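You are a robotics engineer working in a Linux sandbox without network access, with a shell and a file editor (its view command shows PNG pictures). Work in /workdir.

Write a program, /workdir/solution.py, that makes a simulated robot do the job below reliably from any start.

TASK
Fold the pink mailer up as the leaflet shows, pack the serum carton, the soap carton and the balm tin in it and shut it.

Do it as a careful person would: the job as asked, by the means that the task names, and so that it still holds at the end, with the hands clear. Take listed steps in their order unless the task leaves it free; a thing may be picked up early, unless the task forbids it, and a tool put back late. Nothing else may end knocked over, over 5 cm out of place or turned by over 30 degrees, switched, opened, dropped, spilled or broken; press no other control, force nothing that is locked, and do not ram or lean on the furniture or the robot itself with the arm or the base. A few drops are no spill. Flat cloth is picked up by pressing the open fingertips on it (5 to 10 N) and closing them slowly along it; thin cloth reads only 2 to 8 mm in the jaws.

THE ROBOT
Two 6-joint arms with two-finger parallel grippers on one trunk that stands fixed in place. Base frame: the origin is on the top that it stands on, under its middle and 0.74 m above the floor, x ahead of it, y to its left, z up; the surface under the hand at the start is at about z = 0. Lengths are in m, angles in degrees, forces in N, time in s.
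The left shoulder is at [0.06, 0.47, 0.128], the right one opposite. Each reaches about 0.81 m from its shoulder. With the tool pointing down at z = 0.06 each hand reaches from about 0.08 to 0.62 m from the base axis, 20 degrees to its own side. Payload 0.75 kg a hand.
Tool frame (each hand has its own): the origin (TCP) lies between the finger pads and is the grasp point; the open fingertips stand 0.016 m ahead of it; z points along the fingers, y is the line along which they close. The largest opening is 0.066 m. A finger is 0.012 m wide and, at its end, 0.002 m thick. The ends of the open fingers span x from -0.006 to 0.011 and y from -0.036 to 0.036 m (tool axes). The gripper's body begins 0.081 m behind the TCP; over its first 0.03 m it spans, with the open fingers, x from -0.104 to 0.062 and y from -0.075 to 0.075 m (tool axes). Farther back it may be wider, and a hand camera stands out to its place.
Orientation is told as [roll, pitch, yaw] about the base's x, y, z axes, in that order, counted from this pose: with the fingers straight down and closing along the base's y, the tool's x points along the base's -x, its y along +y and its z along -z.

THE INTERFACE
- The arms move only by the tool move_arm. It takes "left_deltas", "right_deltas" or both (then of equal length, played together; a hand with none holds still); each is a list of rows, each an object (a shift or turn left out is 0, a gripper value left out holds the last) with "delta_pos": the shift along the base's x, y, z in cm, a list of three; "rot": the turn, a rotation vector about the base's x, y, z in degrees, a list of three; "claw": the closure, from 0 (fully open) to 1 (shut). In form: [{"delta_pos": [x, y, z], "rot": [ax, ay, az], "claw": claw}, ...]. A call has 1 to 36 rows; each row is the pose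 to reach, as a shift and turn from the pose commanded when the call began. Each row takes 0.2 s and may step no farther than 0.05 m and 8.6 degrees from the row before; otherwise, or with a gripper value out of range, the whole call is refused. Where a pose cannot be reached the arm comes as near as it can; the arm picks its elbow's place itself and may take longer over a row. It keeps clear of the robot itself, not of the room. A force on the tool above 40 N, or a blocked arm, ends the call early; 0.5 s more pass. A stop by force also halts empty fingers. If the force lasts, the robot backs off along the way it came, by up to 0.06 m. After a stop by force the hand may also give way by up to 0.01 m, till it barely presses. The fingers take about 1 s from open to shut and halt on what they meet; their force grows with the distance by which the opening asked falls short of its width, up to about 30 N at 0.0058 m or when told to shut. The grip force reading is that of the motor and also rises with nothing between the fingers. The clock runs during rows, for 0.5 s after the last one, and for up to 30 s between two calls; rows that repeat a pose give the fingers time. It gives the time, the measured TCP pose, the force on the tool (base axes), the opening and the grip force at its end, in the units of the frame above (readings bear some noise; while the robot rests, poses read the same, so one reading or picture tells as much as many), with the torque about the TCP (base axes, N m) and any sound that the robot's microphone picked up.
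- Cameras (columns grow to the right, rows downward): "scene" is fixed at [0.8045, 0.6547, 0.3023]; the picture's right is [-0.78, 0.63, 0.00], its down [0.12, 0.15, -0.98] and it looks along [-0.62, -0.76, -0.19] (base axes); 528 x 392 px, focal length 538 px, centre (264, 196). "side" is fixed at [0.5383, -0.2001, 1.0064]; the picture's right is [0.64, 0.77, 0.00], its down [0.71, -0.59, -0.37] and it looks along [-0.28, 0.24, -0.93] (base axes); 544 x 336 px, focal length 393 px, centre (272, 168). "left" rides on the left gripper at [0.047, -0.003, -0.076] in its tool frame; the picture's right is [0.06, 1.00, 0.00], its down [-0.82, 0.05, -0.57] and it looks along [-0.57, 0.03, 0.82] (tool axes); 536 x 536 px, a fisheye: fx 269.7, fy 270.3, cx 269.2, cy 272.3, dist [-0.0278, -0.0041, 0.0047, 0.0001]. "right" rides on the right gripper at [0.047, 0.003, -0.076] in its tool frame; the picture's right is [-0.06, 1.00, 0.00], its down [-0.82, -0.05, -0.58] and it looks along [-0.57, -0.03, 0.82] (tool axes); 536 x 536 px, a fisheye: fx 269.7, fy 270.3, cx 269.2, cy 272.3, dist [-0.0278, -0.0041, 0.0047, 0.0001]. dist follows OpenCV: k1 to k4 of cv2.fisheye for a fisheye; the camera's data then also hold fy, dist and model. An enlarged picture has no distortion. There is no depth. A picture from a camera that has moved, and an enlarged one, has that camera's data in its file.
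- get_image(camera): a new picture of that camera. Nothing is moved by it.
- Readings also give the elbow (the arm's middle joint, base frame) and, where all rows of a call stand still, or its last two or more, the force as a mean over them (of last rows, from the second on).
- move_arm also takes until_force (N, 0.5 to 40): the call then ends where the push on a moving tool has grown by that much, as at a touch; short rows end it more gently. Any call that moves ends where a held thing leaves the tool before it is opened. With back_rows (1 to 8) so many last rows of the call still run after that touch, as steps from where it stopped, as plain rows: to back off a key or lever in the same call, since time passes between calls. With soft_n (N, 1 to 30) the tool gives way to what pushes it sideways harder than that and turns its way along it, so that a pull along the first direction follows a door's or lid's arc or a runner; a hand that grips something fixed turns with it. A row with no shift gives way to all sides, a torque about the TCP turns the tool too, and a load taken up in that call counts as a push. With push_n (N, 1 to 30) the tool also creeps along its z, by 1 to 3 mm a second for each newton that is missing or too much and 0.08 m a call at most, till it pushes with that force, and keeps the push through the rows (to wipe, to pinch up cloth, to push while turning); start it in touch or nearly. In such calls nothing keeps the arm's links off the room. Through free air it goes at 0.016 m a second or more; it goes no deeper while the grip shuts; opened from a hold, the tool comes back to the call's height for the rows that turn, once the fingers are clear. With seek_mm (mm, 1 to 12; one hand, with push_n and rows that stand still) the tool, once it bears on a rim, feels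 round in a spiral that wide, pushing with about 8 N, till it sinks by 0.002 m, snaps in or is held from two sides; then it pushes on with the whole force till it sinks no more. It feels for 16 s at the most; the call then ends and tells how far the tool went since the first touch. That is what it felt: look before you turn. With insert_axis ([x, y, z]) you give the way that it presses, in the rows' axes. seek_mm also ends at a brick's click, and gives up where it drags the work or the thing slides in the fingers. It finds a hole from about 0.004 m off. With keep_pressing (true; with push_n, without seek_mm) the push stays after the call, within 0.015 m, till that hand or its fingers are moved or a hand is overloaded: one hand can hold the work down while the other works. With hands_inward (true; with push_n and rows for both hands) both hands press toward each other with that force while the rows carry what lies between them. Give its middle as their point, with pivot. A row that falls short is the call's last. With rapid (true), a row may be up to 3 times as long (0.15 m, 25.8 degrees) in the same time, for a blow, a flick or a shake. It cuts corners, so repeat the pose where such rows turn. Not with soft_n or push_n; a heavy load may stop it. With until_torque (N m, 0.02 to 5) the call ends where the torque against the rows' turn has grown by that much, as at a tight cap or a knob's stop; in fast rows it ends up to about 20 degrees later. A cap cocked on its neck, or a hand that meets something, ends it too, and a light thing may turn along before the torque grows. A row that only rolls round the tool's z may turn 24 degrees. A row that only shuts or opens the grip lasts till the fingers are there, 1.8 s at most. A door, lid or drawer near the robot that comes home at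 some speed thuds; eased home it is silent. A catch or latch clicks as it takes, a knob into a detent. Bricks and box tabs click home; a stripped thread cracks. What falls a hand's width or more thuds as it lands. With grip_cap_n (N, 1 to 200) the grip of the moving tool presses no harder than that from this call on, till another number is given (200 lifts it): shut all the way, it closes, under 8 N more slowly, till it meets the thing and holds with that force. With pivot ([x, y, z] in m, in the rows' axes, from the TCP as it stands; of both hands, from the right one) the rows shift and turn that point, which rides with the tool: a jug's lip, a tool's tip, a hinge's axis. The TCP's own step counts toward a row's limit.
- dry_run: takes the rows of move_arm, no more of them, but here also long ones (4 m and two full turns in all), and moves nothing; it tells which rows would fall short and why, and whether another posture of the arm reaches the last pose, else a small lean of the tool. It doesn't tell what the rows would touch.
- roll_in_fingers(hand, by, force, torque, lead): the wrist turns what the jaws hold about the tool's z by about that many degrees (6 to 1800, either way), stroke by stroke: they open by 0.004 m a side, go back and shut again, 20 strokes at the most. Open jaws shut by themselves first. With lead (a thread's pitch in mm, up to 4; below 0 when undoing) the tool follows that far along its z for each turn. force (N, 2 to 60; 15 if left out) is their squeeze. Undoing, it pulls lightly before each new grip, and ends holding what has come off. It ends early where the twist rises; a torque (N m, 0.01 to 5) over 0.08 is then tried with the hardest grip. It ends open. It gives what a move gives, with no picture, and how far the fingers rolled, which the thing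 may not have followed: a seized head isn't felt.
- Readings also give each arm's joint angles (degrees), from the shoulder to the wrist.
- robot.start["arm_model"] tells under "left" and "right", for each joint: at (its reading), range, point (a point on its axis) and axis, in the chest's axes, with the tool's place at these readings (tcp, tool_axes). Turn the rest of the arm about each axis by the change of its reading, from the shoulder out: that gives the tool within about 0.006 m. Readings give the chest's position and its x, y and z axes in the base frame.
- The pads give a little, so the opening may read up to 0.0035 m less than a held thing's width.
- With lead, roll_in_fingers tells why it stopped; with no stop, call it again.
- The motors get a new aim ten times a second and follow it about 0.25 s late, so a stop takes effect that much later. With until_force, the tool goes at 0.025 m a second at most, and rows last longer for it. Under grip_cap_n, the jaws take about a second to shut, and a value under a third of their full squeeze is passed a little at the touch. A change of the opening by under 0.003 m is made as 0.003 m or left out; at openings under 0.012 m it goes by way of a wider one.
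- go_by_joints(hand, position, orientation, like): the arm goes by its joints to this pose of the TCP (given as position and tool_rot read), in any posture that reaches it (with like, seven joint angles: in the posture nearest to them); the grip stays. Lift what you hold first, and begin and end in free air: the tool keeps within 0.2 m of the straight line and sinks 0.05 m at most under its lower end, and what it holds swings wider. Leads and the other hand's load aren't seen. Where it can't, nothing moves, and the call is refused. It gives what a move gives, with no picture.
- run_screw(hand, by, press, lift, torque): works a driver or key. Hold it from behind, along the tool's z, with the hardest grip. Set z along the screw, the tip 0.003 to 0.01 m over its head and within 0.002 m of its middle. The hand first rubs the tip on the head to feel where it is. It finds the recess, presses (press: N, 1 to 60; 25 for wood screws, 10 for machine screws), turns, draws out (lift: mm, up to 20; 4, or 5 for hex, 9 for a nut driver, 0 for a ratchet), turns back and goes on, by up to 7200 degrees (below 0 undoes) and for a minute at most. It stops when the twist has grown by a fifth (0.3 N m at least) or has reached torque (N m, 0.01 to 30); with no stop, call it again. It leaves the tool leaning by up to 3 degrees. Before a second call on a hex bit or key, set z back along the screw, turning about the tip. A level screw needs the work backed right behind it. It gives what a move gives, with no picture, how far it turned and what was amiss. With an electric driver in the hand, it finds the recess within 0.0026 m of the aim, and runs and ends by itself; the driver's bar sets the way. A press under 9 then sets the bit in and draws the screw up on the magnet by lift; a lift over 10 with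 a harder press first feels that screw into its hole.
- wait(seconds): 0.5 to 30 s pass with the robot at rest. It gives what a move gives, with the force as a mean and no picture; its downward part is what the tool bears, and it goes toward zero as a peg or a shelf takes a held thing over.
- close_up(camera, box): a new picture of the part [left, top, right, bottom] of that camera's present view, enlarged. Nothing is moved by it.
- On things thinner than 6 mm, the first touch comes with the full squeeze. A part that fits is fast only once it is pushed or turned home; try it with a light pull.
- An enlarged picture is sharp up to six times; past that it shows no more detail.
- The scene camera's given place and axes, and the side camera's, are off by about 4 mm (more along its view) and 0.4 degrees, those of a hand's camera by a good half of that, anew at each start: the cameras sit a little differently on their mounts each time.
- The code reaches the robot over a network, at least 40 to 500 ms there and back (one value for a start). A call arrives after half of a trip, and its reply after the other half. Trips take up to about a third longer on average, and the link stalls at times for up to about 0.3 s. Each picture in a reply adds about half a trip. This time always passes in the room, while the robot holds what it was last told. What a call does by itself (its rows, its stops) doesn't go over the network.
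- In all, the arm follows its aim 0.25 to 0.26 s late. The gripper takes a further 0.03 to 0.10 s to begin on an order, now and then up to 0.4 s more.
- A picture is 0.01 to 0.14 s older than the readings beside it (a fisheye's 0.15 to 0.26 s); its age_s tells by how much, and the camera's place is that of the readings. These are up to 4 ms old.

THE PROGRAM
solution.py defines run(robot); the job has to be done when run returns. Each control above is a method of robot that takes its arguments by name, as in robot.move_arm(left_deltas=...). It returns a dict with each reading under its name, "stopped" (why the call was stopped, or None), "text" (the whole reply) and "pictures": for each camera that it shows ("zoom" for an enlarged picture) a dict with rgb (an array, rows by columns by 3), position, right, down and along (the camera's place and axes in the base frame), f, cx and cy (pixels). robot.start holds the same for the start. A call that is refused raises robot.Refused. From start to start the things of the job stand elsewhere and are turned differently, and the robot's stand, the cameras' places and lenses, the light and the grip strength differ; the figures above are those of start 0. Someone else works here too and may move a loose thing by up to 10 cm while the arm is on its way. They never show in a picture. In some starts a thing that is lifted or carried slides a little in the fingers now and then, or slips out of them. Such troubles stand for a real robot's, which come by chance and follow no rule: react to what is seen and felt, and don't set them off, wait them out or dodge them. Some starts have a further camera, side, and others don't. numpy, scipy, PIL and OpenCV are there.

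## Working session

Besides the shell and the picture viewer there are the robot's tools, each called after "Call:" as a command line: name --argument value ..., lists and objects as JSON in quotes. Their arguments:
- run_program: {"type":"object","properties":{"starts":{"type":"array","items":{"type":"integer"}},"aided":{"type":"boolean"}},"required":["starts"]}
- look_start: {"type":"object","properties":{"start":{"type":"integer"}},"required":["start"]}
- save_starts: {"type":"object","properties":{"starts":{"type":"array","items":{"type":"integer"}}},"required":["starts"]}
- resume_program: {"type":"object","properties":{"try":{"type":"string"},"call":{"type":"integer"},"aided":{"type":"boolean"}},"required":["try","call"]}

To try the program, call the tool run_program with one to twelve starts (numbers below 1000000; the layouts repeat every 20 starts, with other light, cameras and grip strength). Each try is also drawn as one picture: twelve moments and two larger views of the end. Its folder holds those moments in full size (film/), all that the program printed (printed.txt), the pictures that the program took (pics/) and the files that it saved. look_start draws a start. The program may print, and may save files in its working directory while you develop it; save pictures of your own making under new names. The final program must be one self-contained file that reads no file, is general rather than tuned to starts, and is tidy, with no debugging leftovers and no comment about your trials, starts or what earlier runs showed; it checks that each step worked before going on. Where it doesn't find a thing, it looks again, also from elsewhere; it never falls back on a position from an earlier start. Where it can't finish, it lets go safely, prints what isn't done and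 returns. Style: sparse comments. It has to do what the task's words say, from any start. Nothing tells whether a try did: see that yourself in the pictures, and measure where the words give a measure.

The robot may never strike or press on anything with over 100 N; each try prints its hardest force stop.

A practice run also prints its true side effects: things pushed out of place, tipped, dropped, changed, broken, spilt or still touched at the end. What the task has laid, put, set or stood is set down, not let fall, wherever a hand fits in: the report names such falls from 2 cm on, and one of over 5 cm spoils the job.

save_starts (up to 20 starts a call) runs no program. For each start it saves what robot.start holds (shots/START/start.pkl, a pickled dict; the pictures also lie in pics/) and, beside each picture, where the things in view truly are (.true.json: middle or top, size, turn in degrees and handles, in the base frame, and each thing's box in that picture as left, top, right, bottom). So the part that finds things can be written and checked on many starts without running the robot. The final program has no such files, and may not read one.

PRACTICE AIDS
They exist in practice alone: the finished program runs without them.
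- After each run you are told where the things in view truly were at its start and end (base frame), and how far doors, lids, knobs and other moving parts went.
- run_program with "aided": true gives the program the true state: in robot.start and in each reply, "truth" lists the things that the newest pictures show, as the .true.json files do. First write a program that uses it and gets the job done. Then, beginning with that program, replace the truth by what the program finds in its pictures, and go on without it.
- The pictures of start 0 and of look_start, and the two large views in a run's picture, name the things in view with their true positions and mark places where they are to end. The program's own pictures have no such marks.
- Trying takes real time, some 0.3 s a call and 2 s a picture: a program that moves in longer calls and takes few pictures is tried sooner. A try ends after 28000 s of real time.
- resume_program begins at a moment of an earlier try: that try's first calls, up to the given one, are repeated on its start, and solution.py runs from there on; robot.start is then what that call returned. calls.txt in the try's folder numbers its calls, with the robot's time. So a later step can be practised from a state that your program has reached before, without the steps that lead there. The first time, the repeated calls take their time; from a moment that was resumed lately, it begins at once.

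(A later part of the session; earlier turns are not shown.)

Call:
run_program --starts '[24,25,26,29,31,33,35]' --aided true

```text
start 24: the program ran to its end; ended at 568 s after 333 calls; force stops 0; side effects: mailer left back ear is still touched; picture: runs/064_start24/film.png
truly, at the start (base frame, m): pink mailer middle [0.277, -0.128, 0.002], turned 93.0 degrees; serum carton middle [0.198, 0.23, 0.024], turned 88.0 degrees; pink mailer inside top [0.273, -0.128, 0.003], turned 93.0 degrees; soap carton middle [0.268, 0.228, 0.02], turned 81.0 degrees; balm tin middle [0.341, 0.213, 0.02], turned 85.0 degrees; order board middle [0.27, 0.224, 0.005], turned 85.0 degrees; pink mailer right outer wall middle [0.27, 0.001, 0.002], turned to -0.0 degrees (shut 90.0, open 0.0); pink mailer right front ear middle [0.358, -0.001, 0.002], turned to -0.0 degrees (shut 90.0, open 0.0); pink mailer right wall top middle [0.268, 0.035, 0.002], turned to 0.0 degrees (shut 90.0, open 0.0); pink mailer front wall middle [0.366, -0.122, 0.002], turned to 0.0 degrees (shut 90.0, open 0.0); pink mailer right back ear middle [0.182, -0.012, 0.002], turned to 0.0 degrees (shut 90.0, open 0.0); pink mailer right inner wall middle [0.266, 0.068, 0.002], turned to 0.0 degrees (shut 90.0, open 0.0); pink mailer back wall middle [0.188, -0.133, 0.002], turned to -0.0 degrees (shut 90.0, open 0.0); pink mailer right lid wing middle [0.093, -0.029, 0.002], turned to 0.0 degrees (shut 90.0, open 0.0); pink mailer left outer wall middle [0.285, -0.256, 0.002], turned to -0.0 degrees (shut 90.0, open 0.0); pink mailer lid middle [0.1, -0.138, 0.002], turned to -0.0 degrees (shut 90.0, open 0.0)
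truly, at the end (base frame, m): pink mailer middle [0.28, -0.127, 0.002], turned 97.0 degrees; serum carton middle [0.198, 0.23, 0.024], turned 88.0 degrees; pink mailer inside top [0.276, -0.128, 0.003], turned 97.0 degrees; soap carton middle [0.268, 0.228, 0.02], turned 81.0 degrees; balm tin middle [0.341, 0.213, 0.02], turned 85.0 degrees; pink mailer left back ear middle [0.259, -0.226, 0.03], turned to 87.9 degrees (shut 90.0, open 0.0); pink mailer left outer wall middle [0.295, -0.256, 0.002], turned to 1.0 degrees (shut 90.0, open 0.0); pink mailer left wall top middle [0.298, -0.289, 0.002], turned to 0.1 degrees (shut 90.0, open 0.0); pink mailer left front ear middle [0.371, -0.232, 0.03], turned to -44.2 degrees (shut 90.0, open 0.0); pink mailer left inner wall middle [0.302, -0.322, 0.003], turned to -0.1 degrees (shut 90.0, open 0.0); pink mailer back wall middle [0.222, -0.134, 0.033], turned to 91.7 degrees (shut 90.0, open 0.0); pink mailer front wall middle [0.34, -0.121, 0.032], turned to 87.1 degrees (shut 90.0, open 0.0); pink mailer left lid wing middle [0.227, -0.244, 0.12], turned to 0.2 degrees (shut 90.0, open 0.0); pink mailer right lid wing middle [0.205, -0.026, 0.122], turned to 6.5 degrees (shut 90.0, open 0.0); pink mailer right wall top middle [0.265, 0.008, 0.054], turned to 29.7 degrees (shut 90.0, open 0.0); pink mailer right inner wall middle [0.268, -0.02, 0.065], turned to 83.7 degrees (shut 90.0, open 0.0)
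truly, parts that move: pink mailer right outer wall turns from 90 (shut) to 0 (open) degrees: -0 at the start, -0.1 to 90.5 on the way, 52 at the end; pink mailer right front ear turns from 90 (shut) to 0 (open) degrees: -0 at the start, -78.5 to 172 on the way, 89.6 at the end; pink mailer right wall top turns from 90 (shut) to 0 (open) degrees: 0 at the start, 0 to 99.1 on the way, 29.7 at the end; pink mailer front wall turns from 90 (shut) to 0 (open) degrees: 0 at the start, 0 to 161.1 on the way, 87.1 at the end; pink mailer right back ear turns from 90 (shut) to 0 (open) degrees: 0 at the start, 0 to 172 on the way, 89.4 at the end; pink mailer right inner wall turns from 90 (shut) to 0 (open) degrees: 0 at the start, 0 to 141.6 on the way, 83.7 at the end; pink mailer back wall turns from 90 (shut) to 0 (open) degrees: -0 at the start, -0 to 92.3 on the way, 91.7 at the end; pink mailer right lid wing turns from 90 (shut) to 0 (open) degrees: 0 at the start, -4.6 to 8 on the way, 6.5 at the end
calibrated 15 [ 270.7 -127.6    3.2] 0.97
STUCK in close_side_left it did not take

start 25: the program ran to its end; ended at 642 s after 334 calls; force stops 0; side effects: mailer left back ear is still touched; picture: runs/064_start25/film.png
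truly, at the start (base frame, m): pink mailer middle [0.255, -0.114, 0.002], turned 75.0 degrees; serum carton middle [0.193, 0.21, 0.024], turned 97.0 degrees; pink mailer inside top [0.252, -0.113, 0.003], turned 75.0 degrees; soap carton middle [0.263, 0.218, 0.02], turned 90.0 degrees; balm tin middle [0.337, 0.215, 0.02], turned 94.0 degrees; pink mailer right front ear middle [0.372, -0.02, 0.002], turned to -0.0 degrees (shut 90.0, open 0.0); pink mailer front wall middle [0.342, -0.137, 0.002], turned to 0.0 degrees (shut 90.0, open 0.0); pink mailer right outer wall middle [0.289, 0.011, 0.002], turned to -0.0 degrees (shut 90.0, open 0.0); pink mailer right wall top middle [0.298, 0.043, 0.002], turned to 0.0 degrees (shut 90.0, open 0.0); order board middle [0.265, 0.214, 0.005], turned 94.0 degrees; pink mailer right inner wall middle [0.307, 0.076, 0.002], turned to 0.0 degrees (shut 90.0, open 0.0); pink mailer right back ear middle [0.202, 0.026, 0.002], turned to 0.0 degrees (shut 90.0, open 0.0); pink mailer back wall middle [0.169, -0.09, 0.002], turned to -0.0 degrees (shut 90.0, open 0.0); pink mailer left front ear middle [0.309, -0.254, 0.002], turned to -0.0 degrees (shut 90.0, open 0.0); pink mailer left outer wall middle [0.222, -0.238, 0.002], turned to -0.0 degrees (shut 90.0, open 0.0); pink mailer left wall top middle [0.213, -0.271, 0.002], turned to 0.0 degrees (shut 90.0, open 0.0)
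truly, at the end (base frame, m): pink mailer middle [0.276, -0.126, 0.002], turned 94.0 degrees; serum carton middle [0.193, 0.21, 0.024], turned 97.0 degrees; pink mailer inside top [0.272, -0.127, 0.003], turned 94.0 degrees; soap carton middle [0.263, 0.218, 0.02], turned 90.0 degrees; balm tin middle [0.337, 0.215, 0.02], turned 94.0 degrees; pink mailer left back ear middle [0.251, -0.225, 0.03], turned to 86.1 degrees (shut 90.0, open 0.0); pink mailer left outer wall middle [0.285, -0.255, 0.002], turned to 1.0 degrees (shut 90.0, open 0.0); pink mailer left wall top middle [0.288, -0.289, 0.002], turned to 0.3 degrees (shut 90.0, open 0.0); pink mailer left front ear middle [0.363, -0.234, 0.029], turned to -44.6 degrees (shut 90.0, open 0.0); pink mailer left inner wall middle [0.291, -0.322, 0.003], turned to -0.1 degrees (shut 90.0, open 0.0); pink mailer back wall middle [0.218, -0.131, 0.033], turned to 91.6 degrees (shut 90.0, open 0.0); pink mailer front wall middle [0.336, -0.122, 0.032], turned to 86.6 degrees (shut 90.0, open 0.0); pink mailer left lid wing middle [0.219, -0.241, 0.12], turned to 0.2 degrees (shut 90.0, open 0.0); pink mailer right lid wing middle [0.205, -0.023, 0.122], turned to 5.4 degrees (shut 90.0, open 0.0); pink mailer right wall top middle [0.266, 0.01, 0.054], turned to 33.3 degrees (shut 90.0, open 0.0); pink mailer right inner wall middle [0.268, -0.019, 0.064], turned to 82.0 degrees (shut 90.0, open 0.0)
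truly, parts that move: pink mailer right front ear turns from 90 (shut) to 0 (open) degrees: -0 at the start, -78.9 to 172 on the way, 89.6 at the end; pink mailer front wall turns from 90 (shut) to 0 (open) degrees: 0 at the start, 0 to 161.3 on the way, 86.6 at the end; pink mailer right outer wall turns from 90 (shut) to 0 (open) degrees: -0 at the start, -0.1 to 90.4 on the way, 51.5 at the end; pink mailer right wall top turns from 90 (shut) to 0 (open) degrees: 0 at the start, 0 to 95.8 on the way, 33.3 at the end; pink mailer right inner wall turns from 90 (shut) to 0 (open) degrees: 0 at the start, 0 to 141.1 on the way, 82 at the end; pink mailer right back ear turns from 90 (shut) to 0 (open) degrees: 0 at the start, -0.1 to 172 on the way, 89.4 at the end; pink mailer back wall turns from 90 (shut) to 0 (open) degrees: -0 at the start, -0 to 92.3 on the way, 91.6 at the end; pink mailer left front ear turns from 90 (shut) to 0 (open) degrees: -0 at the start, -78.9 to 0.1 on the way, -44.6 at the end
calibrated 15 [ 252.2 -112.7  -15.6] 0.91
STUCK in close_side_left it did not take

start 26: the program ran to its end; ended at 641 s after 334 calls; force stops 0; side effects: mailer left back ear is still touched; picture: runs/064_start26/film.png
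truly, at the start (base frame, m): pink mailer middle [0.29, -0.096, 0.002], turned 80.0 degrees; serum carton middle [0.2, 0.242, 0.024], turned 76.0 degrees; pink mailer inside top [0.287, -0.095, 0.003], turned 80.0 degrees; soap carton middle [0.268, 0.225, 0.02], turned 69.0 degrees; balm tin middle [0.336, 0.196, 0.02], turned 73.0 degrees; order board middle [0.269, 0.221, 0.005], turned 73.0 degrees; pink mailer right inner wall middle [0.326, 0.097, 0.002], turned to 0.0 degrees (shut 90.0, open 0.0); pink mailer back wall middle [0.202, -0.08, 0.002], turned to -0.0 degrees (shut 90.0, open 0.0); pink mailer right outer wall middle [0.314, 0.031, 0.002], turned to -0.0 degrees (shut 90.0, open 0.0); pink mailer front wall middle [0.378, -0.112, 0.002], turned to 0.0 degrees (shut 90.0, open 0.0); pink mailer right wall top middle [0.32, 0.064, 0.002], turned to 0.0 degrees (shut 90.0, open 0.0); pink mailer right back ear middle [0.226, 0.039, 0.002], turned to 0.0 degrees (shut 90.0, open 0.0); pink mailer right front ear middle [0.399, 0.007, 0.002], turned to -0.0 degrees (shut 90.0, open 0.0); pink mailer left outer wall middle [0.267, -0.223, 0.002], turned to -0.0 degrees (shut 90.0, open 0.0); pink mailer lid middle [0.116, -0.064, 0.002], turned to -0.0 degrees (shut 90.0, open 0.0); pink mailer left back ear middle [0.182, -0.199, 0.002], turned to 0.0 degrees (shut 90.0, open 0.0)
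truly, at the end (base frame, m): pink mailer middle [0.291, -0.126, 0.002], turned 90.0 degrees; serum carton middle [0.2, 0.242, 0.024], turned 76.0 degrees; pink mailer inside top [0.287, -0.126, 0.003], turned 90.0 degrees; soap carton middle [0.268, 0.225, 0.02], turned 69.0 degrees; balm tin middle [0.336, 0.196, 0.02], turned 73.0 degrees; pink mailer left back ear middle [0.259, -0.22, 0.03], turned to 91.9 degrees (shut 90.0, open 0.0); pink mailer left outer wall middle [0.29, -0.255, 0.002], turned to 0.6 degrees (shut 90.0, open 0.0); pink mailer left wall top middle [0.29, -0.289, 0.002], turned to 0.1 degrees (shut 90.0, open 0.0); pink mailer left front ear middle [0.369, -0.24, 0.03], turned to -44.5 degrees (shut 90.0, open 0.0); pink mailer left inner wall middle [0.29, -0.322, 0.003], turned to -0.1 degrees (shut 90.0, open 0.0); pink mailer back wall middle [0.233, -0.126, 0.032], turned to 91.8 degrees (shut 90.0, open 0.0); pink mailer front wall middle [0.351, -0.126, 0.032], turned to 87.2 degrees (shut 90.0, open 0.0); pink mailer left lid wing middle [0.224, -0.235, 0.12], turned to 0.2 degrees (shut 90.0, open 0.0); pink mailer right lid wing middle [0.227, -0.016, 0.121], turned to 6.5 degrees (shut 90.0, open 0.0); pink mailer right wall top middle [0.291, 0.011, 0.052], turned to 31.2 degrees (shut 90.0, open 0.0); pink mailer right inner wall middle [0.291, -0.017, 0.064], turned to 82.5 degrees (shut 90.0, open 0.0)
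truly, parts that move: pink mailer right inner wall turns from 90 (shut) to 0 (open) degrees: 0 at the start, 0 to 140.8 on the way, 82.5 at the end; pink mailer back wall turns from 90 (shut) to 0 (open) degrees: -0 at the start, -0 to 92.3 on the way, 91.8 at the end; pink mailer right outer wall turns from 90 (shut) to 0 (open) degrees: -0 at the start, -0.1 to 91.6 on the way, 50.9 at the end; pink mailer front wall turns from 90 (shut) to 0 (open) degrees: 0 at the start, 0 to 161.2 on the way, 87.2 at the end; pink mailer right wall top turns from 90 (shut) to 0 (open) degrees: 0 at the start, -0.2 to 99.3 on the way, 31.2 at the end; pink mailer right back ear turns from 90 (shut) to 0 (open) degrees: 0 at the start, 0 to 172 on the way, 89.4 at the end; pink mailer right front ear turns from 90 (shut) to 0 (open) degrees: -0 at the start, -78.8 to 172 on the way, 89.7 at the end; pink mailer left outer wall turns from 90 (shut) to 0 (open) degrees: -0 at the start, -0 to 0.9 on the way, 0.6 at the end
calibrated 14 [288.2 -97.9 -11.3] 0.68
STUCK in close_side_left it did not take

start 29: the program ran to its end; ended at 842 s after 430 calls; force stops 0; side effects: none; picture: runs/064_start29/film.png
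truly, at the start (base frame, m): pink mailer middle [0.249, -0.12, 0.002], turned 103.0 degrees; serum carton middle [0.197, 0.23, 0.024], turned 92.0 degrees; pink mailer inside top [0.245, -0.12, 0.003], turned 103.0 degrees; soap carton middle [0.267, 0.233, 0.02], turned 85.0 degrees; balm tin middle [0.341, 0.223, 0.02], turned 89.0 degrees; pink mailer front wall middle [0.336, -0.099, 0.002], turned to 0.0 degrees (shut 90.0, open 0.0); pink mailer right front ear middle [0.308, 0.018, 0.002], turned to -0.0 degrees (shut 90.0, open 0.0); pink mailer right outer wall middle [0.22, 0.006, 0.002], turned to -0.0 degrees (shut 90.0, open 0.0); pink mailer right wall top middle [0.213, 0.039, 0.002], turned to 0.0 degrees (shut 90.0, open 0.0); pink mailer left front ear middle [0.362, -0.218, 0.002], turned to -0.0 degrees (shut 90.0, open 0.0); pink mailer right inner wall middle [0.205, 0.072, 0.002], turned to 0.0 degrees (shut 90.0, open 0.0); order board middle [0.269, 0.229, 0.005], turned 89.0 degrees; pink mailer back wall middle [0.162, -0.14, 0.002], turned to -0.0 degrees (shut 90.0, open 0.0); pink mailer left outer wall middle [0.278, -0.245, 0.002], turned to -0.0 degrees (shut 90.0, open 0.0); pink mailer right back ear middle [0.136, -0.021, 0.002], turned to 0.0 degrees (shut 90.0, open 0.0); pink mailer left wall top middle [0.286, -0.278, 0.002], turned to 0.0 degrees (shut 90.0, open 0.0)
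truly, at the end (base frame, m): pink mailer middle [0.283, -0.129, 0.002], turned 93.0 degrees; serum carton middle [0.197, 0.23, 0.024], turned 92.0 degrees; pink mailer inside top [0.279, -0.129, 0.003], turned 93.0 degrees; soap carton middle [0.267, 0.233, 0.02], turned 85.0 degrees; balm tin middle [0.341, 0.223, 0.02], turned 89.0 degrees; pink mailer right inner wall middle [0.277, -0.02, 0.068], turned to 68.8 degrees (shut 90.0, open 0.0); pink mailer right wall top middle [0.276, 0.007, 0.053], turned to 36.8 degrees (shut 90.0, open 0.0); pink mailer right front ear middle [0.312, -0.032, 0.032], turned to 89.2 degrees (shut 90.0, open 0.0); pink mailer right outer wall middle [0.277, -0.012, 0.025], turned to 51.2 degrees (shut 90.0, open 0.0); pink mailer right back ear middle [0.217, -0.037, 0.041], turned to 88.1 degrees (shut 90.0, open 0.0); pink mailer front wall middle [0.343, -0.126, 0.032], turned to 88.0 degrees (shut 90.0, open 0.0); pink mailer back wall middle [0.203, -0.133, 0.023], turned to 44.8 degrees (shut 90.0, open 0.0); pink mailer left front ear middle [0.368, -0.238, 0.03], turned to -44.2 degrees (shut 90.0, open 0.0); pink mailer right lid wing middle [0.128, -0.028, 0.078], turned to 5.3 degrees (shut 90.0, open 0.0); pink mailer left wall top middle [0.292, -0.292, 0.002], turned to 0.1 degrees (shut 90.0, open 0.0); pink mailer left inner wall middle [0.294, -0.325, 0.002], turned to -0.1 degrees (shut 90.0, open 0.0)
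truly, parts that move: pink mailer front wall turns from 90 (shut) to 0 (open) degrees: 0 at the start, 0 to 161.1 on the way, 88 at the end; pink mailer right front ear turns from 90 (shut) to 0 (open) degrees: -0 at the start, -78.6 to 172 on the way, 89.2 at the end; pink mailer right outer wall turns from 90 (shut) to 0 (open) degrees: -0 at the start, -0.1 to 91.6 on the way, 51.2 at the end; pink mailer right wall top turns from 90 (shut) to 0 (open) degrees: 0 at the start, 0 to 99.1 on the way, 36.8 at the end; pink mailer left front ear turns from 90 (shut) to 0 (open) degrees: -0 at the start, -78.6 to -0 on the way, -44.2 at the end; pink mailer right inner wall turns from 90 (shut) to 0 (open) degrees: 0 at the start, 0 to 122 on the way, 68.8 at the end; pink mailer back wall turns from 90 (shut) to 0 (open) degrees: -0 at the start, -0 to 92.3 on the way, 44.8 at the end; pink mailer left outer wall turns from 90 (shut) to 0 (open) degrees: -0 at the start, -0 to 0.5 on the way, 0.1 at the end
calibrated 15 [ 247.5 -120.2   13. ] 0.56
STUCK in close_side_left it did not take

start 31: the program ran to its end; ended at 536 s after 338 calls; force stops 0; side effects: mailer left back ear is still touched; picture: runs/064_start31/film.png
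truly, at the start (base frame, m): pink mailer middle [0.248, -0.105, 0.002], turned 95.0 degrees; serum carton middle [0.207, 0.242, 0.024], turned 75.0 degrees; pink mailer inside top [0.244, -0.106, 0.003], turned 95.0 degrees; soap carton middle [0.275, 0.225, 0.02], turned 68.0 degrees; balm tin middle [0.343, 0.195, 0.02], turned 72.0 degrees; pink mailer front wall middle [0.337, -0.098, 0.002], turned to 0.0 degrees (shut 90.0, open 0.0); pink mailer right front ear middle [0.325, 0.023, 0.002], turned to -0.0 degrees (shut 90.0, open 0.0); pink mailer right outer wall middle [0.237, 0.023, 0.002], turned to -0.0 degrees (shut 90.0, open 0.0); pink mailer left front ear middle [0.346, -0.219, 0.002], turned to -0.0 degrees (shut 90.0, open 0.0); pink mailer right wall top middle [0.234, 0.057, 0.002], turned to 0.0 degrees (shut 90.0, open 0.0); order board middle [0.276, 0.22, 0.005], turned 72.0 degrees; pink mailer right inner wall middle [0.231, 0.09, 0.002], turned to 0.0 degrees (shut 90.0, open 0.0); pink mailer left outer wall middle [0.259, -0.234, 0.002], turned to -0.0 degrees (shut 90.0, open 0.0); pink mailer back wall middle [0.158, -0.113, 0.002], turned to -0.0 degrees (shut 90.0, open 0.0); pink mailer right back ear middle [0.15, 0.008, 0.002], turned to 0.0 degrees (shut 90.0, open 0.0); pink mailer left wall top middle [0.261, -0.268, 0.002], turned to 0.0 degrees (shut 90.0, open 0.0)
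truly, at the end (base frame, m): pink mailer middle [0.281, -0.123, 0.002], turned 93.0 degrees; serum carton middle [0.207, 0.242, 0.024], turned 75.0 degrees; pink mailer inside top [0.277, -0.123, 0.003], turned 93.0 degrees; soap carton middle [0.275, 0.225, 0.02], turned 68.0 degrees; balm tin middle [0.343, 0.195, 0.02], turned 72.0 degrees; pink mailer left back ear middle [0.254, -0.219, 0.03], turned to 90.2 degrees (shut 90.0, open 0.0); pink mailer left outer wall middle [0.288, -0.252, 0.002], turned to 0.9 degrees (shut 90.0, open 0.0); pink mailer left wall top middle [0.29, -0.286, 0.003], turned to 0.1 degrees (shut 90.0, open 0.0); pink mailer left front ear middle [0.365, -0.232, 0.03], turned to -44.5 degrees (shut 90.0, open 0.0); pink mailer left inner wall middle [0.291, -0.319, 0.003], turned to -0.0 degrees (shut 90.0, open 0.0); pink mailer back wall middle [0.222, -0.126, 0.032], turned to 91.1 degrees (shut 90.0, open 0.0); pink mailer front wall middle [0.34, -0.12, 0.032], turned to 88.9 degrees (shut 90.0, open 0.0); pink mailer left lid wing middle [0.218, -0.236, 0.12], turned to 0.2 degrees (shut 90.0, open 0.0); pink mailer right lid wing middle [0.209, -0.017, 0.12], turned to 8.1 degrees (shut 90.0, open 0.0); pink mailer right inner wall middle [0.275, -0.014, 0.068], turned to 71.3 degrees (shut 90.0, open 0.0); pink mailer right wall top middle [0.273, 0.014, 0.053], turned to 33.5 degrees (shut 90.0, open 0.0)
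truly, parts that move: pink mailer front wall turns from 90 (shut) to 0 (open) degrees: 0 at the start, 0 to 161.3 on the way, 88.9 at the end; pink mailer right front ear turns from 90 (shut) to 0 (open) degrees: -0 at the start, -78.9 to 172 on the way, 89.7 at the end; pink mailer right outer wall turns from 90 (shut) to 0 (open) degrees: -0 at the start, -0 to 92 on the way, 51.3 at the end; pink mailer left front ear turns from 90 (shut) to 0 (open) degrees: -0 at the start, -78.9 to -0 on the way, -44.5 at the end; pink mailer right wall top turns from 90 (shut) to 0 (open) degrees: 0 at the start, -0.6 to 77.7 on the way, 33.5 at the end; pink mailer right inner wall turns from 90 (shut) to 0 (open) degrees: 0 at the start, 0 to 124.2 on the way, 71.3 at the end; pink mailer left outer wall turns from 90 (shut) to 0 (open) degrees: -0 at the start, -0 to 0.9 on the way, 0.9 at the end; pink mailer back wall turns from 90 (shut) to 0 (open) degrees: -0 at the start, -0 to 92.3 on the way, 91.1 at the end
calibrated 15 [ 245.9 -106.5    5.2] 0.93
STUCK in close_side_left it did not take

start 33: the program ran to its end; ended at 832 s after 467 calls; force stops 0; side effects: none; picture: runs/064_start33/film.png
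truly, at the start (base frame, m): pink mailer middle [0.249, -0.125, 0.002], turned 84.0 degrees; serum carton middle [0.212, 0.244, 0.024], turned 98.0 degrees; pink mailer inside top [0.246, -0.125, 0.003], turned 84.0 degrees; soap carton middle [0.281, 0.254, 0.02], turned 91.0 degrees; balm tin middle [0.356, 0.252, 0.02], turned 95.0 degrees; pink mailer right front ear middle [0.351, -0.015, 0.002], turned to -0.0 degrees (shut 90.0, open 0.0); pink mailer front wall middle [0.338, -0.135, 0.002], turned to 0.0 degrees (shut 90.0, open 0.0); order board middle [0.284, 0.25, 0.005], turned 95.0 degrees; pink mailer right outer wall middle [0.264, 0.003, 0.002], turned to -0.0 degrees (shut 90.0, open 0.0); pink mailer right wall top middle [0.268, 0.037, 0.002], turned to 0.0 degrees (shut 90.0, open 0.0); pink mailer right inner wall middle [0.271, 0.07, 0.002], turned to 0.0 degrees (shut 90.0, open 0.0); pink mailer right back ear middle [0.175, 0.005, 0.002], turned to 0.0 degrees (shut 90.0, open 0.0); pink mailer left front ear middle [0.324, -0.255, 0.002], turned to -0.0 degrees (shut 90.0, open 0.0); pink mailer back wall middle [0.16, -0.115, 0.002], turned to -0.0 degrees (shut 90.0, open 0.0); pink mailer left outer wall middle [0.235, -0.253, 0.002], turned to -0.0 degrees (shut 90.0, open 0.0); pink mailer left wall top middle [0.231, -0.287, 0.002], turned to 0.0 degrees (shut 90.0, open 0.0)
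truly, at the end (base frame, m): pink mailer middle [0.282, -0.12, 0.002], turned 93.0 degrees; serum carton middle [0.212, 0.244, 0.024], turned 98.0 degrees; pink mailer inside top [0.278, -0.12, 0.003], turned 93.0 degrees; soap carton middle [0.281, 0.254, 0.02], turned 91.0 degrees; balm tin middle [0.356, 0.252, 0.02], turned 95.0 degrees; pink mailer right inner wall middle [0.276, -0.012, 0.068], turned to 65.0 degrees (shut 90.0, open 0.0); pink mailer right wall top middle [0.275, 0.016, 0.053], turned to 39.8 degrees (shut 90.0, open 0.0); pink mailer right front ear middle [0.312, -0.023, 0.032], turned to 88.7 degrees (shut 90.0, open 0.0); pink mailer right outer wall middle [0.276, -0.003, 0.026], turned to 51.5 degrees (shut 90.0, open 0.0); pink mailer right back ear middle [0.216, -0.028, 0.041], turned to 88.4 degrees (shut 90.0, open 0.0); pink mailer front wall middle [0.343, -0.117, 0.032], turned to 86.5 degrees (shut 90.0, open 0.0); pink mailer back wall middle [0.201, -0.124, 0.023], turned to 44.3 degrees (shut 90.0, open 0.0); pink mailer left front ear middle [0.367, -0.229, 0.03], turned to -44.4 degrees (shut 90.0, open 0.0); pink mailer right lid wing middle [0.126, -0.019, 0.078], turned to 2.7 degrees (shut 90.0, open 0.0); pink mailer left wall top middle [0.291, -0.283, 0.002], turned to 0.1 degrees (shut 90.0, open 0.0); pink mailer left back ear middle [0.226, -0.218, 0.041], turned to 89.7 degrees (shut 90.0, open 0.0)
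truly, parts that move: pink mailer right front ear turns from 90 (shut) to 0 (open) degrees: -0 at the start, -78.8 to 172 on the way, 88.7 at the end; pink mailer front wall turns from 90 (shut) to 0 (open) degrees: 0 at the start, 0 to 161.2 on the way, 86.5 at the end; pink mailer right outer wall turns from 90 (shut) to 0 (open) degrees: -0 at the start, -0.1 to 90.4 on the way, 51.5 at the end; pink mailer right wall top turns from 90 (shut) to 0 (open) degrees: 0 at the start, -0.2 to 98.6 on the way, 39.8 at the end; pink mailer right inner wall turns from 90 (shut) to 0 (open) degrees: 0 at the start, 0 to 121 on the way, 65 at the end; pink mailer right back ear turns from 90 (shut) to 0 (open) degrees: 0 at the start, 0 to 172 on the way, 88.4 at the end; pink mailer left front ear turns from 90 (shut) to 0 (open) degrees: -0 at the start, -78.8 to -0 on the way, -44.4 at the end; pink mailer back wall turns from 90 (shut) to 0 (open) degrees: -0 at the start, -0 to 92.3 on the way, 44.3 at the end
calibrated 15 [ 253.5 -124.5   -6.6] 0.77
STUCK in close_side_left it did not take

start 35: the program ran to its end; ended at 621 s after 368 calls; force stops 0; side effects: mailer left back ear is still touched; picture: runs/064_start35/film.png
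truly, at the start (base frame, m): pink mailer middle [0.273, -0.128, 0.002], turned 82.0 degrees; serum carton middle [0.196, 0.228, 0.024], turned 103.0 degrees; pink mailer inside top [0.269, -0.128, 0.003], turned 82.0 degrees; soap carton middle [0.264, 0.243, 0.02], turned 96.0 degrees; balm tin middle [0.339, 0.248, 0.02], turned 100.0 degrees; pink mailer front wall middle [0.362, -0.141, 0.002], turned to 0.0 degrees (shut 90.0, open 0.0); pink mailer right front ear middle [0.378, -0.021, 0.002], turned to -0.0 degrees (shut 90.0, open 0.0); pink mailer right outer wall middle [0.292, -0.001, 0.002], turned to -0.0 degrees (shut 90.0, open 0.0); pink mailer right wall top middle [0.296, 0.033, 0.002], turned to 0.0 degrees (shut 90.0, open 0.0); pink mailer right inner wall middle [0.301, 0.066, 0.002], turned to 0.0 degrees (shut 90.0, open 0.0); pink mailer back wall middle [0.184, -0.116, 0.002], turned to -0.0 degrees (shut 90.0, open 0.0); pink mailer right back ear middle [0.203, 0.004, 0.002], turned to 0.0 degrees (shut 90.0, open 0.0); order board middle [0.267, 0.24, 0.005], turned 100.0 degrees; pink mailer left front ear middle [0.343, -0.261, 0.002], turned to -0.0 degrees (shut 90.0, open 0.0); pink mailer left outer wall middle [0.255, -0.256, 0.002], turned to -0.0 degrees (shut 90.0, open 0.0); pink mailer left wall top middle [0.25, -0.29, 0.002], turned to 0.0 degrees (shut 90.0, open 0.0)
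truly, at the end (base frame, m): pink mailer middle [0.28, -0.132, 0.002], turned 91.0 degrees; serum carton middle [0.196, 0.228, 0.024], turned 103.0 degrees; pink mailer inside top [0.276, -0.132, 0.003], turned 91.0 degrees; soap carton middle [0.264, 0.243, 0.02], turned 96.0 degrees; balm tin middle [0.339, 0.248, 0.02], turned 100.0 degrees; pink mailer left back ear middle [0.25, -0.227, 0.03], turned to 91.1 degrees (shut 90.0, open 0.0); pink mailer left outer wall middle [0.282, -0.261, 0.002], turned to 0.7 degrees (shut 90.0, open 0.0); pink mailer left wall top middle [0.283, -0.295, 0.002], turned to 0.1 degrees (shut 90.0, open 0.0); pink mailer left front ear middle [0.36, -0.244, 0.03], turned to -44.2 degrees (shut 90.0, open 0.0); pink mailer left inner wall middle [0.284, -0.328, 0.003], turned to -0.1 degrees (shut 90.0, open 0.0); pink mailer back wall middle [0.221, -0.133, 0.032], turned to 91.4 degrees (shut 90.0, open 0.0); pink mailer front wall middle [0.339, -0.13, 0.032], turned to 89.0 degrees (shut 90.0, open 0.0); pink mailer left lid wing middle [0.216, -0.243, 0.12], turned to 0.2 degrees (shut 90.0, open 0.0); pink mailer right lid wing middle [0.213, -0.024, 0.121], turned to 5.3 degrees (shut 90.0, open 0.0); pink mailer right inner wall middle [0.277, -0.024, 0.065], turned to 80.4 degrees (shut 90.0, open 0.0); pink mailer right wall top middle [0.277, 0.005, 0.053], turned to 31.6 degrees (shut 90.0, open 0.0)
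truly, parts that move: pink mailer front wall turns from 90 (shut) to 0 (open) degrees: 0 at the start, 0 to 161.1 on the way, 89 at the end; pink mailer right front ear turns from 90 (shut) to 0 (open) degrees: -0 at the start, -78.4 to 172 on the way, 89.7 at the end; pink mailer right outer wall turns from 90 (shut) to 0 (open) degrees: -0 at the start, -0.1 to 90.5 on the way, 51.6 at the end; pink mailer right wall top turns from 90 (shut) to 0 (open) degrees: 0 at the start, -0.6 to 98.9 on the way, 31.6 at the end; pink mailer right inner wall turns from 90 (shut) to 0 (open) degrees: 0 at the start, 0 to 140.4 on the way, 80.4 at the end; pink mailer back wall turns from 90 (shut) to 0 (open) degrees: -0 at the start, -0 to 92.3 on the way, 91.4 at the end; pink mailer right back ear turns from 90 (shut) to 0 (open) degrees: 0 at the start, 0 to 172 on the way, 89.3 at the end; pink mailer left front ear turns from 90 (shut) to 0 (open) degrees: -0 at the start, -78.4 to -0 on the way, -44.2 at the end
calibrated 15 [ 277.1 -125.7   -7.6] 0.99
STUCK in close_side_left it did not take
```

```bash
cd /workdir; for s in 24 29 35; do echo == $s; ./tr "'064_start$s',0,9999,only='close_side',full=False" | grep -v "settle\|rise\|land" | cut -c1-260 | head -24; done; echo; ./tr "'063_start1',415,430,only='roll',full=False" | cut -c1-260
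```

```text
== 24
214 close_side/hold_back_wall/see:870 |R [25 -164 161] d[0.4 0.7 0.8] F[1 2 -1] P[0 0 0] w65.9
216    see [ 276.2 -129.6    3.1] 
218 close_side/hold_back_wall/raise_back_wall:680 |R [-68 -93 91] d[0.1 1.4 0.3] F[0 1 0] P[0 0 0] w23.8
219 close_side/hold_back_wall/raise_back_wall:681 |R [-68 -94 45] d[-0.2 0.4 -0.3] F[1 1 2] P[0 0 0] w23.8
220 close_side/hold_back_wall/raise_back_wall:683 |R [-68 -95 44] d[0. -0.3 -1.3] F[0 0 1] P[0 0 0] w2.0 baea-=90
221 close_side/hold_back_wall/raise_back_wall:684 |R [-16 -94 8] d[-1.3 0.2 -0. ] F[-3 -1 15] P[0 0 -14] w2.0 back=92
222 close_side/hold_back_wall/raise_back_wall:684 |R [-16 -94 8] d[-1.4 0. -0.2] F[-3 -1 18] P[0 0 -14] w2.0
224    see [ 275.5 -128.8    3.6] 
226 close_side/roll_side:739 |L [11 174 52] d[2.7 1.4 0.7] F[0 -1 1] P[0 0 0] w50.3
227 close_side/roll_side:740 |L [10 117 55] d[1.7 -1.2 3.9] F[-2 2 0] P[0 -1 1] w50.3 to+=62 ou+=62
228 close_side/roll_side:741 |L [10 85 70] d[1.9 2.6 1.5] F[0 10 2] P[0 -3 0] w50.7 to+=35 in+=27 ou+=86 wi+=-5
229 close_side/roll_side:742 |L [13 76 62] d[5. 0.7 5.9] F[0 7 4] P[0 -2 0] w58.5 to+=41 in+=38
230 close_side/roll_side/along_side:592 |L [12 84 33] d[3.6 2.5 -1.8] F[-2 3 3] P[0 3 -3] w37.8 |R [-16 -95 8] d[-1.3 0.1 0.3] F[-3 0 19] P[0 -2 -14] w2.0 in+=63 to+=79 wi+=-1
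231 close_side/roll_side:744 |L [8 82 8] d[-0.5 1.4 -6.5] F[1 -2 0] P[0 0 -3] w38.2 in+=76 ou+=88 baea+=90
232 close_side/roll_side:745 |L [5 94 4] d[-3. -0.8 -9.4] F[2 -8 0] P[0 0 -5] w8.2 ou+=90 in+=111 to+=69
233 close_side/leave_side:749 |L [5 96 4] d[-2.9 1.1 -9.2] F[-1 -5 -1] P[0 0 -4] w12.9
234 close_side/leave_side:750 |L [8 98 7] d[-0.4 3. -6.3] F[-1 -1 -1] P[0 0 0] w23.8 in+=107
235 close_side/leave_side:751 |L [9 95 84] d[0.5 -0.2 -0.8] F[0 -1 -1] P[0 0 0] w23.8
237 close_side/see:870 |L [27 165 158] d[2.4 -0.3 -1.6] F[2 -4 0] P[0 0 0] w65.5
239    see [ 276.5 -128.8    3.6] 
241 close_side/seat_side:756 |L [14 93 91] d[0. 1.5 1. ] F[-1 5 -1] P[0 0 0] w0.0
242 close_side/seat_side:757 |L [14 91 73] d[0.1 -0.4 1.3] F[2 -5 1] P[0 0 0] w0.0
246 close_side/seat_side:759 |L [14 91 66] d[-0.4 -0.1 1.2] F[1 -2 25] P[0 0 -20] w0.0 to+=71 in+=105
247 close_side/seat_side:760 |L [13 91 90] d[-1.1 0.5 -0.4] F[-3 4 0] P[0 0 0] w0.0
== 29
212 close_side/hold_back_wall/see:870 |R [25 -165 160] d[-0.5 -0.3 -0.3] F[2 1 0] P[0 0 0] w65.8
214    see [ 272.3 -133.6    4. ] 
216 close_side/hold_back_wall/raise_back_wall:680 |R [-68 -93 91] d[0.2 1.5 0. ] F[0 1 2] P[0 0 0] w24.4
217 close_side/hold_back_wall/raise_back_wall:681 |R [-69 -95 46] d[-0.5 -0.6 0.8] F[-2 1 2] P[0 0 0] w24.4
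219 close_side/hold_back_wall/raise_back_wall:683 |R [-67 -94 45] d[1.1 0.7 -0. ] F[-1 -2 0] P[0 0 0] w2.0 baea-=90
220 close_side/hold_back_wall/raise_back_wall:684 |R [-15 -95 6] d[-0.2 -0.8 -1.7] F[-1 -1 16] P[0 0 -14] w2.0 back=92
221 close_side/hold_back_wall/raise_back_wall:684 |R [-15 -95 6] d[-0.5 -0.7 -1.8] F[-2 -2 18] P[0 0 -14] w2.0
223    see [ 272.3 -132.6    4. ] 
225 close_side/roll_side:739 |L [8 174 52] d[0.3 0.9 0.5] F[0 0 0] P[0 0 0] w49.6
226 close_side/roll_side:740 |L [9 117 54] d[1.2 -0.8 3. ] F[-1 3 1] P[0 -1 1] w49.6 to+=59 ou+=63
227 close_side/roll_side:741 |L [9 83 70] d[1.4 0.7 2.1] F[-1 12 5] P[0 -3 0] w50.1 to+=31 in+=29 ou+=87 frea+=89 wi+=-5
228 close_side/roll_side:742 |L [13 75 61] d[4.7 -0.9 5. ] F[1 4 2] P[0 -2 0] w59.1 M[3. -2.6 -1.1] to+=40 in+=40
229 close_side/roll_side/along_side:592 |L [12 84 32] d[4.2 2.3 -2.8] F[0 3 2] P[0 3 -3] w38.1 |R [-15 -97 7] d[-0.1 -1.4 -1.6] F[-1 -1 20] P[0 -2 -14] w2.0 M[3. -2.7 -1.1] in+=69 to+=75 wi+=-1
230 close_side/roll_side:744 |L [8 82 6] d[0.2 1.5 -9. ] F[0 -2 2] P[0 0 -3] w38.1 M[3. -2.7 -1.1] in+=78 baea+=90
231 close_side/roll_side:745 |L [4 93 4] d[-3.6 -1.7 -9.5] F[1 -9 0] P[0 0 -5] w8.4 ou+=90 in+=111 to+=69
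232 close_side/leave_side:749 |L [4 95 4] d[-3.9 0.3 -9.2] F[-1 -5 -2] P[0 0 -4] w13.2
233 close_side/leave_side:750 |L [6 94 10] d[-1.8 -0.7 -3.2] F[0 -4 -1] P[0 0 0] w24.1 in+=104
234 close_side/leave_side:751 |L [8 94 84] d[0.3 -0.5 -0.9] F[0 -1 -1] P[0 0 0] w24.1 in+=92
236 close_side/see:870 |L [25 164 159] d[0.2 -0.9 -0.8] F[1 -3 1] P[0 0 0] w65.5
238    see [ 273.2 -134.4    4.2] 
240 close_side/seat_side:756 |L [14 91 90] d[0.4 0.1 0.4] F[-3 4 -1] P[0 0 0] w0.0 in+=76 ou+=88
241 close_side/seat_side:757 |L [15 91 69] d[1. -0.3 -3.2] F[3 -6 0] P[0 0 0] w0.0 to+=67
245 close_side/seat_side:759 |L [14 91 65] d[-0.5 -0.3 -0.2] F[1 -1 23] P[0 0 -20] w0.0 to+=78 in+=50 ou+=85
246 close_side/seat_side:760 |L [15 88 95] d[0.6 -3.4 5.5] F[-1 4 0] P[0 0 0] w0.0 to+=73 in+=54
== 35
242 close_side/hold_back_wall/see:870 |R [25 -164 160] d[-0.5 0.9 0.3] F[1 2 2] P[0 0 0] w65.7
244    see [ 276.8 -127.1    1.3] 
246 close_side/hold_back_wall/raise_back_wall:680 |R [-68 -95 91] d[0. -0.4 0.9] F[0 0 1] P[0 0 0] w23.1
247 close_side/hold_back_wall/raise_back_wall:681 |R [-69 -95 46] d[-0.6 -0. 0.3] F[0 1 1] P[0 0 0] w23.1
248 close_side/hold_back_wall/raise_back_wall:683 |R [-68 -95 44] d[-0.4 -0.1 -1. ] F[-1 0 2] P[0 0 0] w1.8 baea-=90
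249 close_side/hold_back_wall/raise_back_wall:684 |R [-17 -98 6] d[-2. -3.2 -2.5] F[-1 -1 10] P[0 0 -14] w1.8 back=91
250 close_side/hold_back_wall/raise_back_wall:684 |R [-16 -98 5] d[-1.6 -3.2 -3.4] F[-2 -4 14] P[0 0 -14] w1.9
252    see [ 275.8 -129.2    1.7] 
254 close_side/roll_side:739 |L [10 172 51] d[2.3 -0.5 -0.1] F[0 0 1] P[0 0 0] w50.3
255 close_side/roll_side:740 |L [10 117 53] d[2. -1.4 2.1] F[-1 3 1] P[0 -1 1] w50.3 to+=64 ou+=62
256 close_side/roll_side:741 |L [9 84 70] d[0.5 1.7 1.7] F[-2 12 3] P[0 -3 0] w50.9 to+=35 in+=28 ou+=87 wi+=-4
257 close_side/roll_side:742 |L [12 77 61] d[4.2 0.9 4.6] F[-1 7 4] P[0 -2 0] w58.1 to+=42 in+=38
258 close_side/roll_side/along_side:592 |L [11 85 32] d[3. 3.1 -3.5] F[-2 3 1] P[0 3 -3] w37.7 |R [-16 -95 5] d[-1.7 -2.8 -2.9] F[-2 -1 14] P[0 -2 -14] w1.8 M[2.7 -0.6 -0.8] in+=63 to+=80 baea+=91 wi+=-1
259 close_side/roll_side:744 |L [8 81 10] d[-0.1 0.9 -5. ] F[0 -1 1] P[0 0 -3] w37.7 M[2.7 -0.6 -0.8] in+=73 to+=79
260 close_side/roll_side:745 |L [6 95 4] d[-2.4 0.5 -9.2] F[-2 2 -1] P[0 0 -5] w12.9 |R [-16 -95 5] d[-1.6 -3. -3. ] F[0 0 3] P[0 -2 -14] w1.8 ou+=90 in+=110 to+=69 STOP stopped in row 7 (left hand): the held thing left the tool; 
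261 close_side/roll_side:745 |L [7 95 9] d[-1.3 -0.2 -4.4] F[2 -5 -3] P[0 0 -5] w8.3 |R [-14 -96 6] d[-0.2 -3.5 -2.6] F[-2 -1 4] P[0 -2 -14] w1.9 M[3. -0.1 -0.4] in+=112
262 close_side/leave_side:749 |L [7 94 13] d[-1.1 -0.9 0.3] F[0 -2 -2] P[0 0 -4] w12.3 M[3. -0. 0.1] in+=108
263 close_side/leave_side:750 |L [8 92 20] d[-0.2 -2.7 7.5] F[-1 -1 -2] P[0 0 0] w24.3 M[3. -0. 0.1]
264 close_side/leave_side:751 |L [10 87 102] d[1.7 -7.8 16.5] F[-1 1 -2] P[0 0 0] w24.3 M[3. 0. 0.1]
266 close_side/see/jump:189 M[3. 0. 0.]
267 close_side/see:870 |L [25 164 158] d[-0.2 -1.5 -1.7] F[1 -3 0] P[0 0 0] w65.9 M[3. 0. 0.]
269    see [ 278.8 -129.2    1.7] 
271 close_side/seat_side:756 |L [14 91 91] d[0.1 0.3 0.5] F[-2 4 0] P[0 0 0] w0.0
272 close_side/seat_side:757 |L [15 90 71] d[0.9 -0.9 -1.3] F[3 -4 0] P[0 0 0] w0.0

421 close_side/roll_side:748 |L [9 174 51] d[1. 0.7 -0. ] F[0 0 0] P[0 0 0] w49.0
422 close_side/roll_side:749 |L [9 117 55] d[0.6 -1.3 3.4] F[0 2 1] P[0 -1 1] w49.0
423 close_side/roll_side:750 |L [11 84 71] d[3.3 0.8 2.7] F[0 10 3] P[0 -3 0] w49.6 to+=35 ou+=88 wi+=-3
424 close_side/roll_side:751 |L [11 76 59] d[3.4 -0.2 2.8] F[0 3 0] P[0 -2 0] w59.2 M[2.7 -1.1 -1.1] in+=61
425 close_side/roll_side/along_side:592 |L [11 83 34] d[2.6 1.1 -1.3] F[0 2 2] P[0 3 -3] w38.4 |R [-27 -96 30] d[-2.6 -2.2 -0.9] F[-3 -1 13] P[0 -2 -10] w1.7 M[3.1 -1.5 -1.4] in+=94 to+=46 ou+=86 frea+=89 wi+=-1
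426 close_side/roll_side:753 |L [10 81 23] d[2.4 0.5 8.1] F[-1 6 12] P[0 0 -3] w37.7 M[3.1 -1.7 -1.3] in+=102
427 close_side/roll_side:754 |L [6 95 7] d[-1.9 0.5 -5.5] F[0 -1 1] P[0 0 -5] w9.5 |R [-27 -96 30] d[-2.3 -2.4 -0.7] F[0 1 2] P[0 -2 -10] w1.7 ou+=90 in+=108 to+=72 STOP stopped in row 7 (left hand): the held thing left the tool; 
428 close_side/roll_side:754 |L [7 96 10] d[-1.3 0.8 -3.3] F[1 -3 0] P[0 0 -5] w8.2 |R [-26 -96 30] d[-1.8 -1.7 -0.7] F[-2 0 8] P[0 -2 -10] w1.7
```

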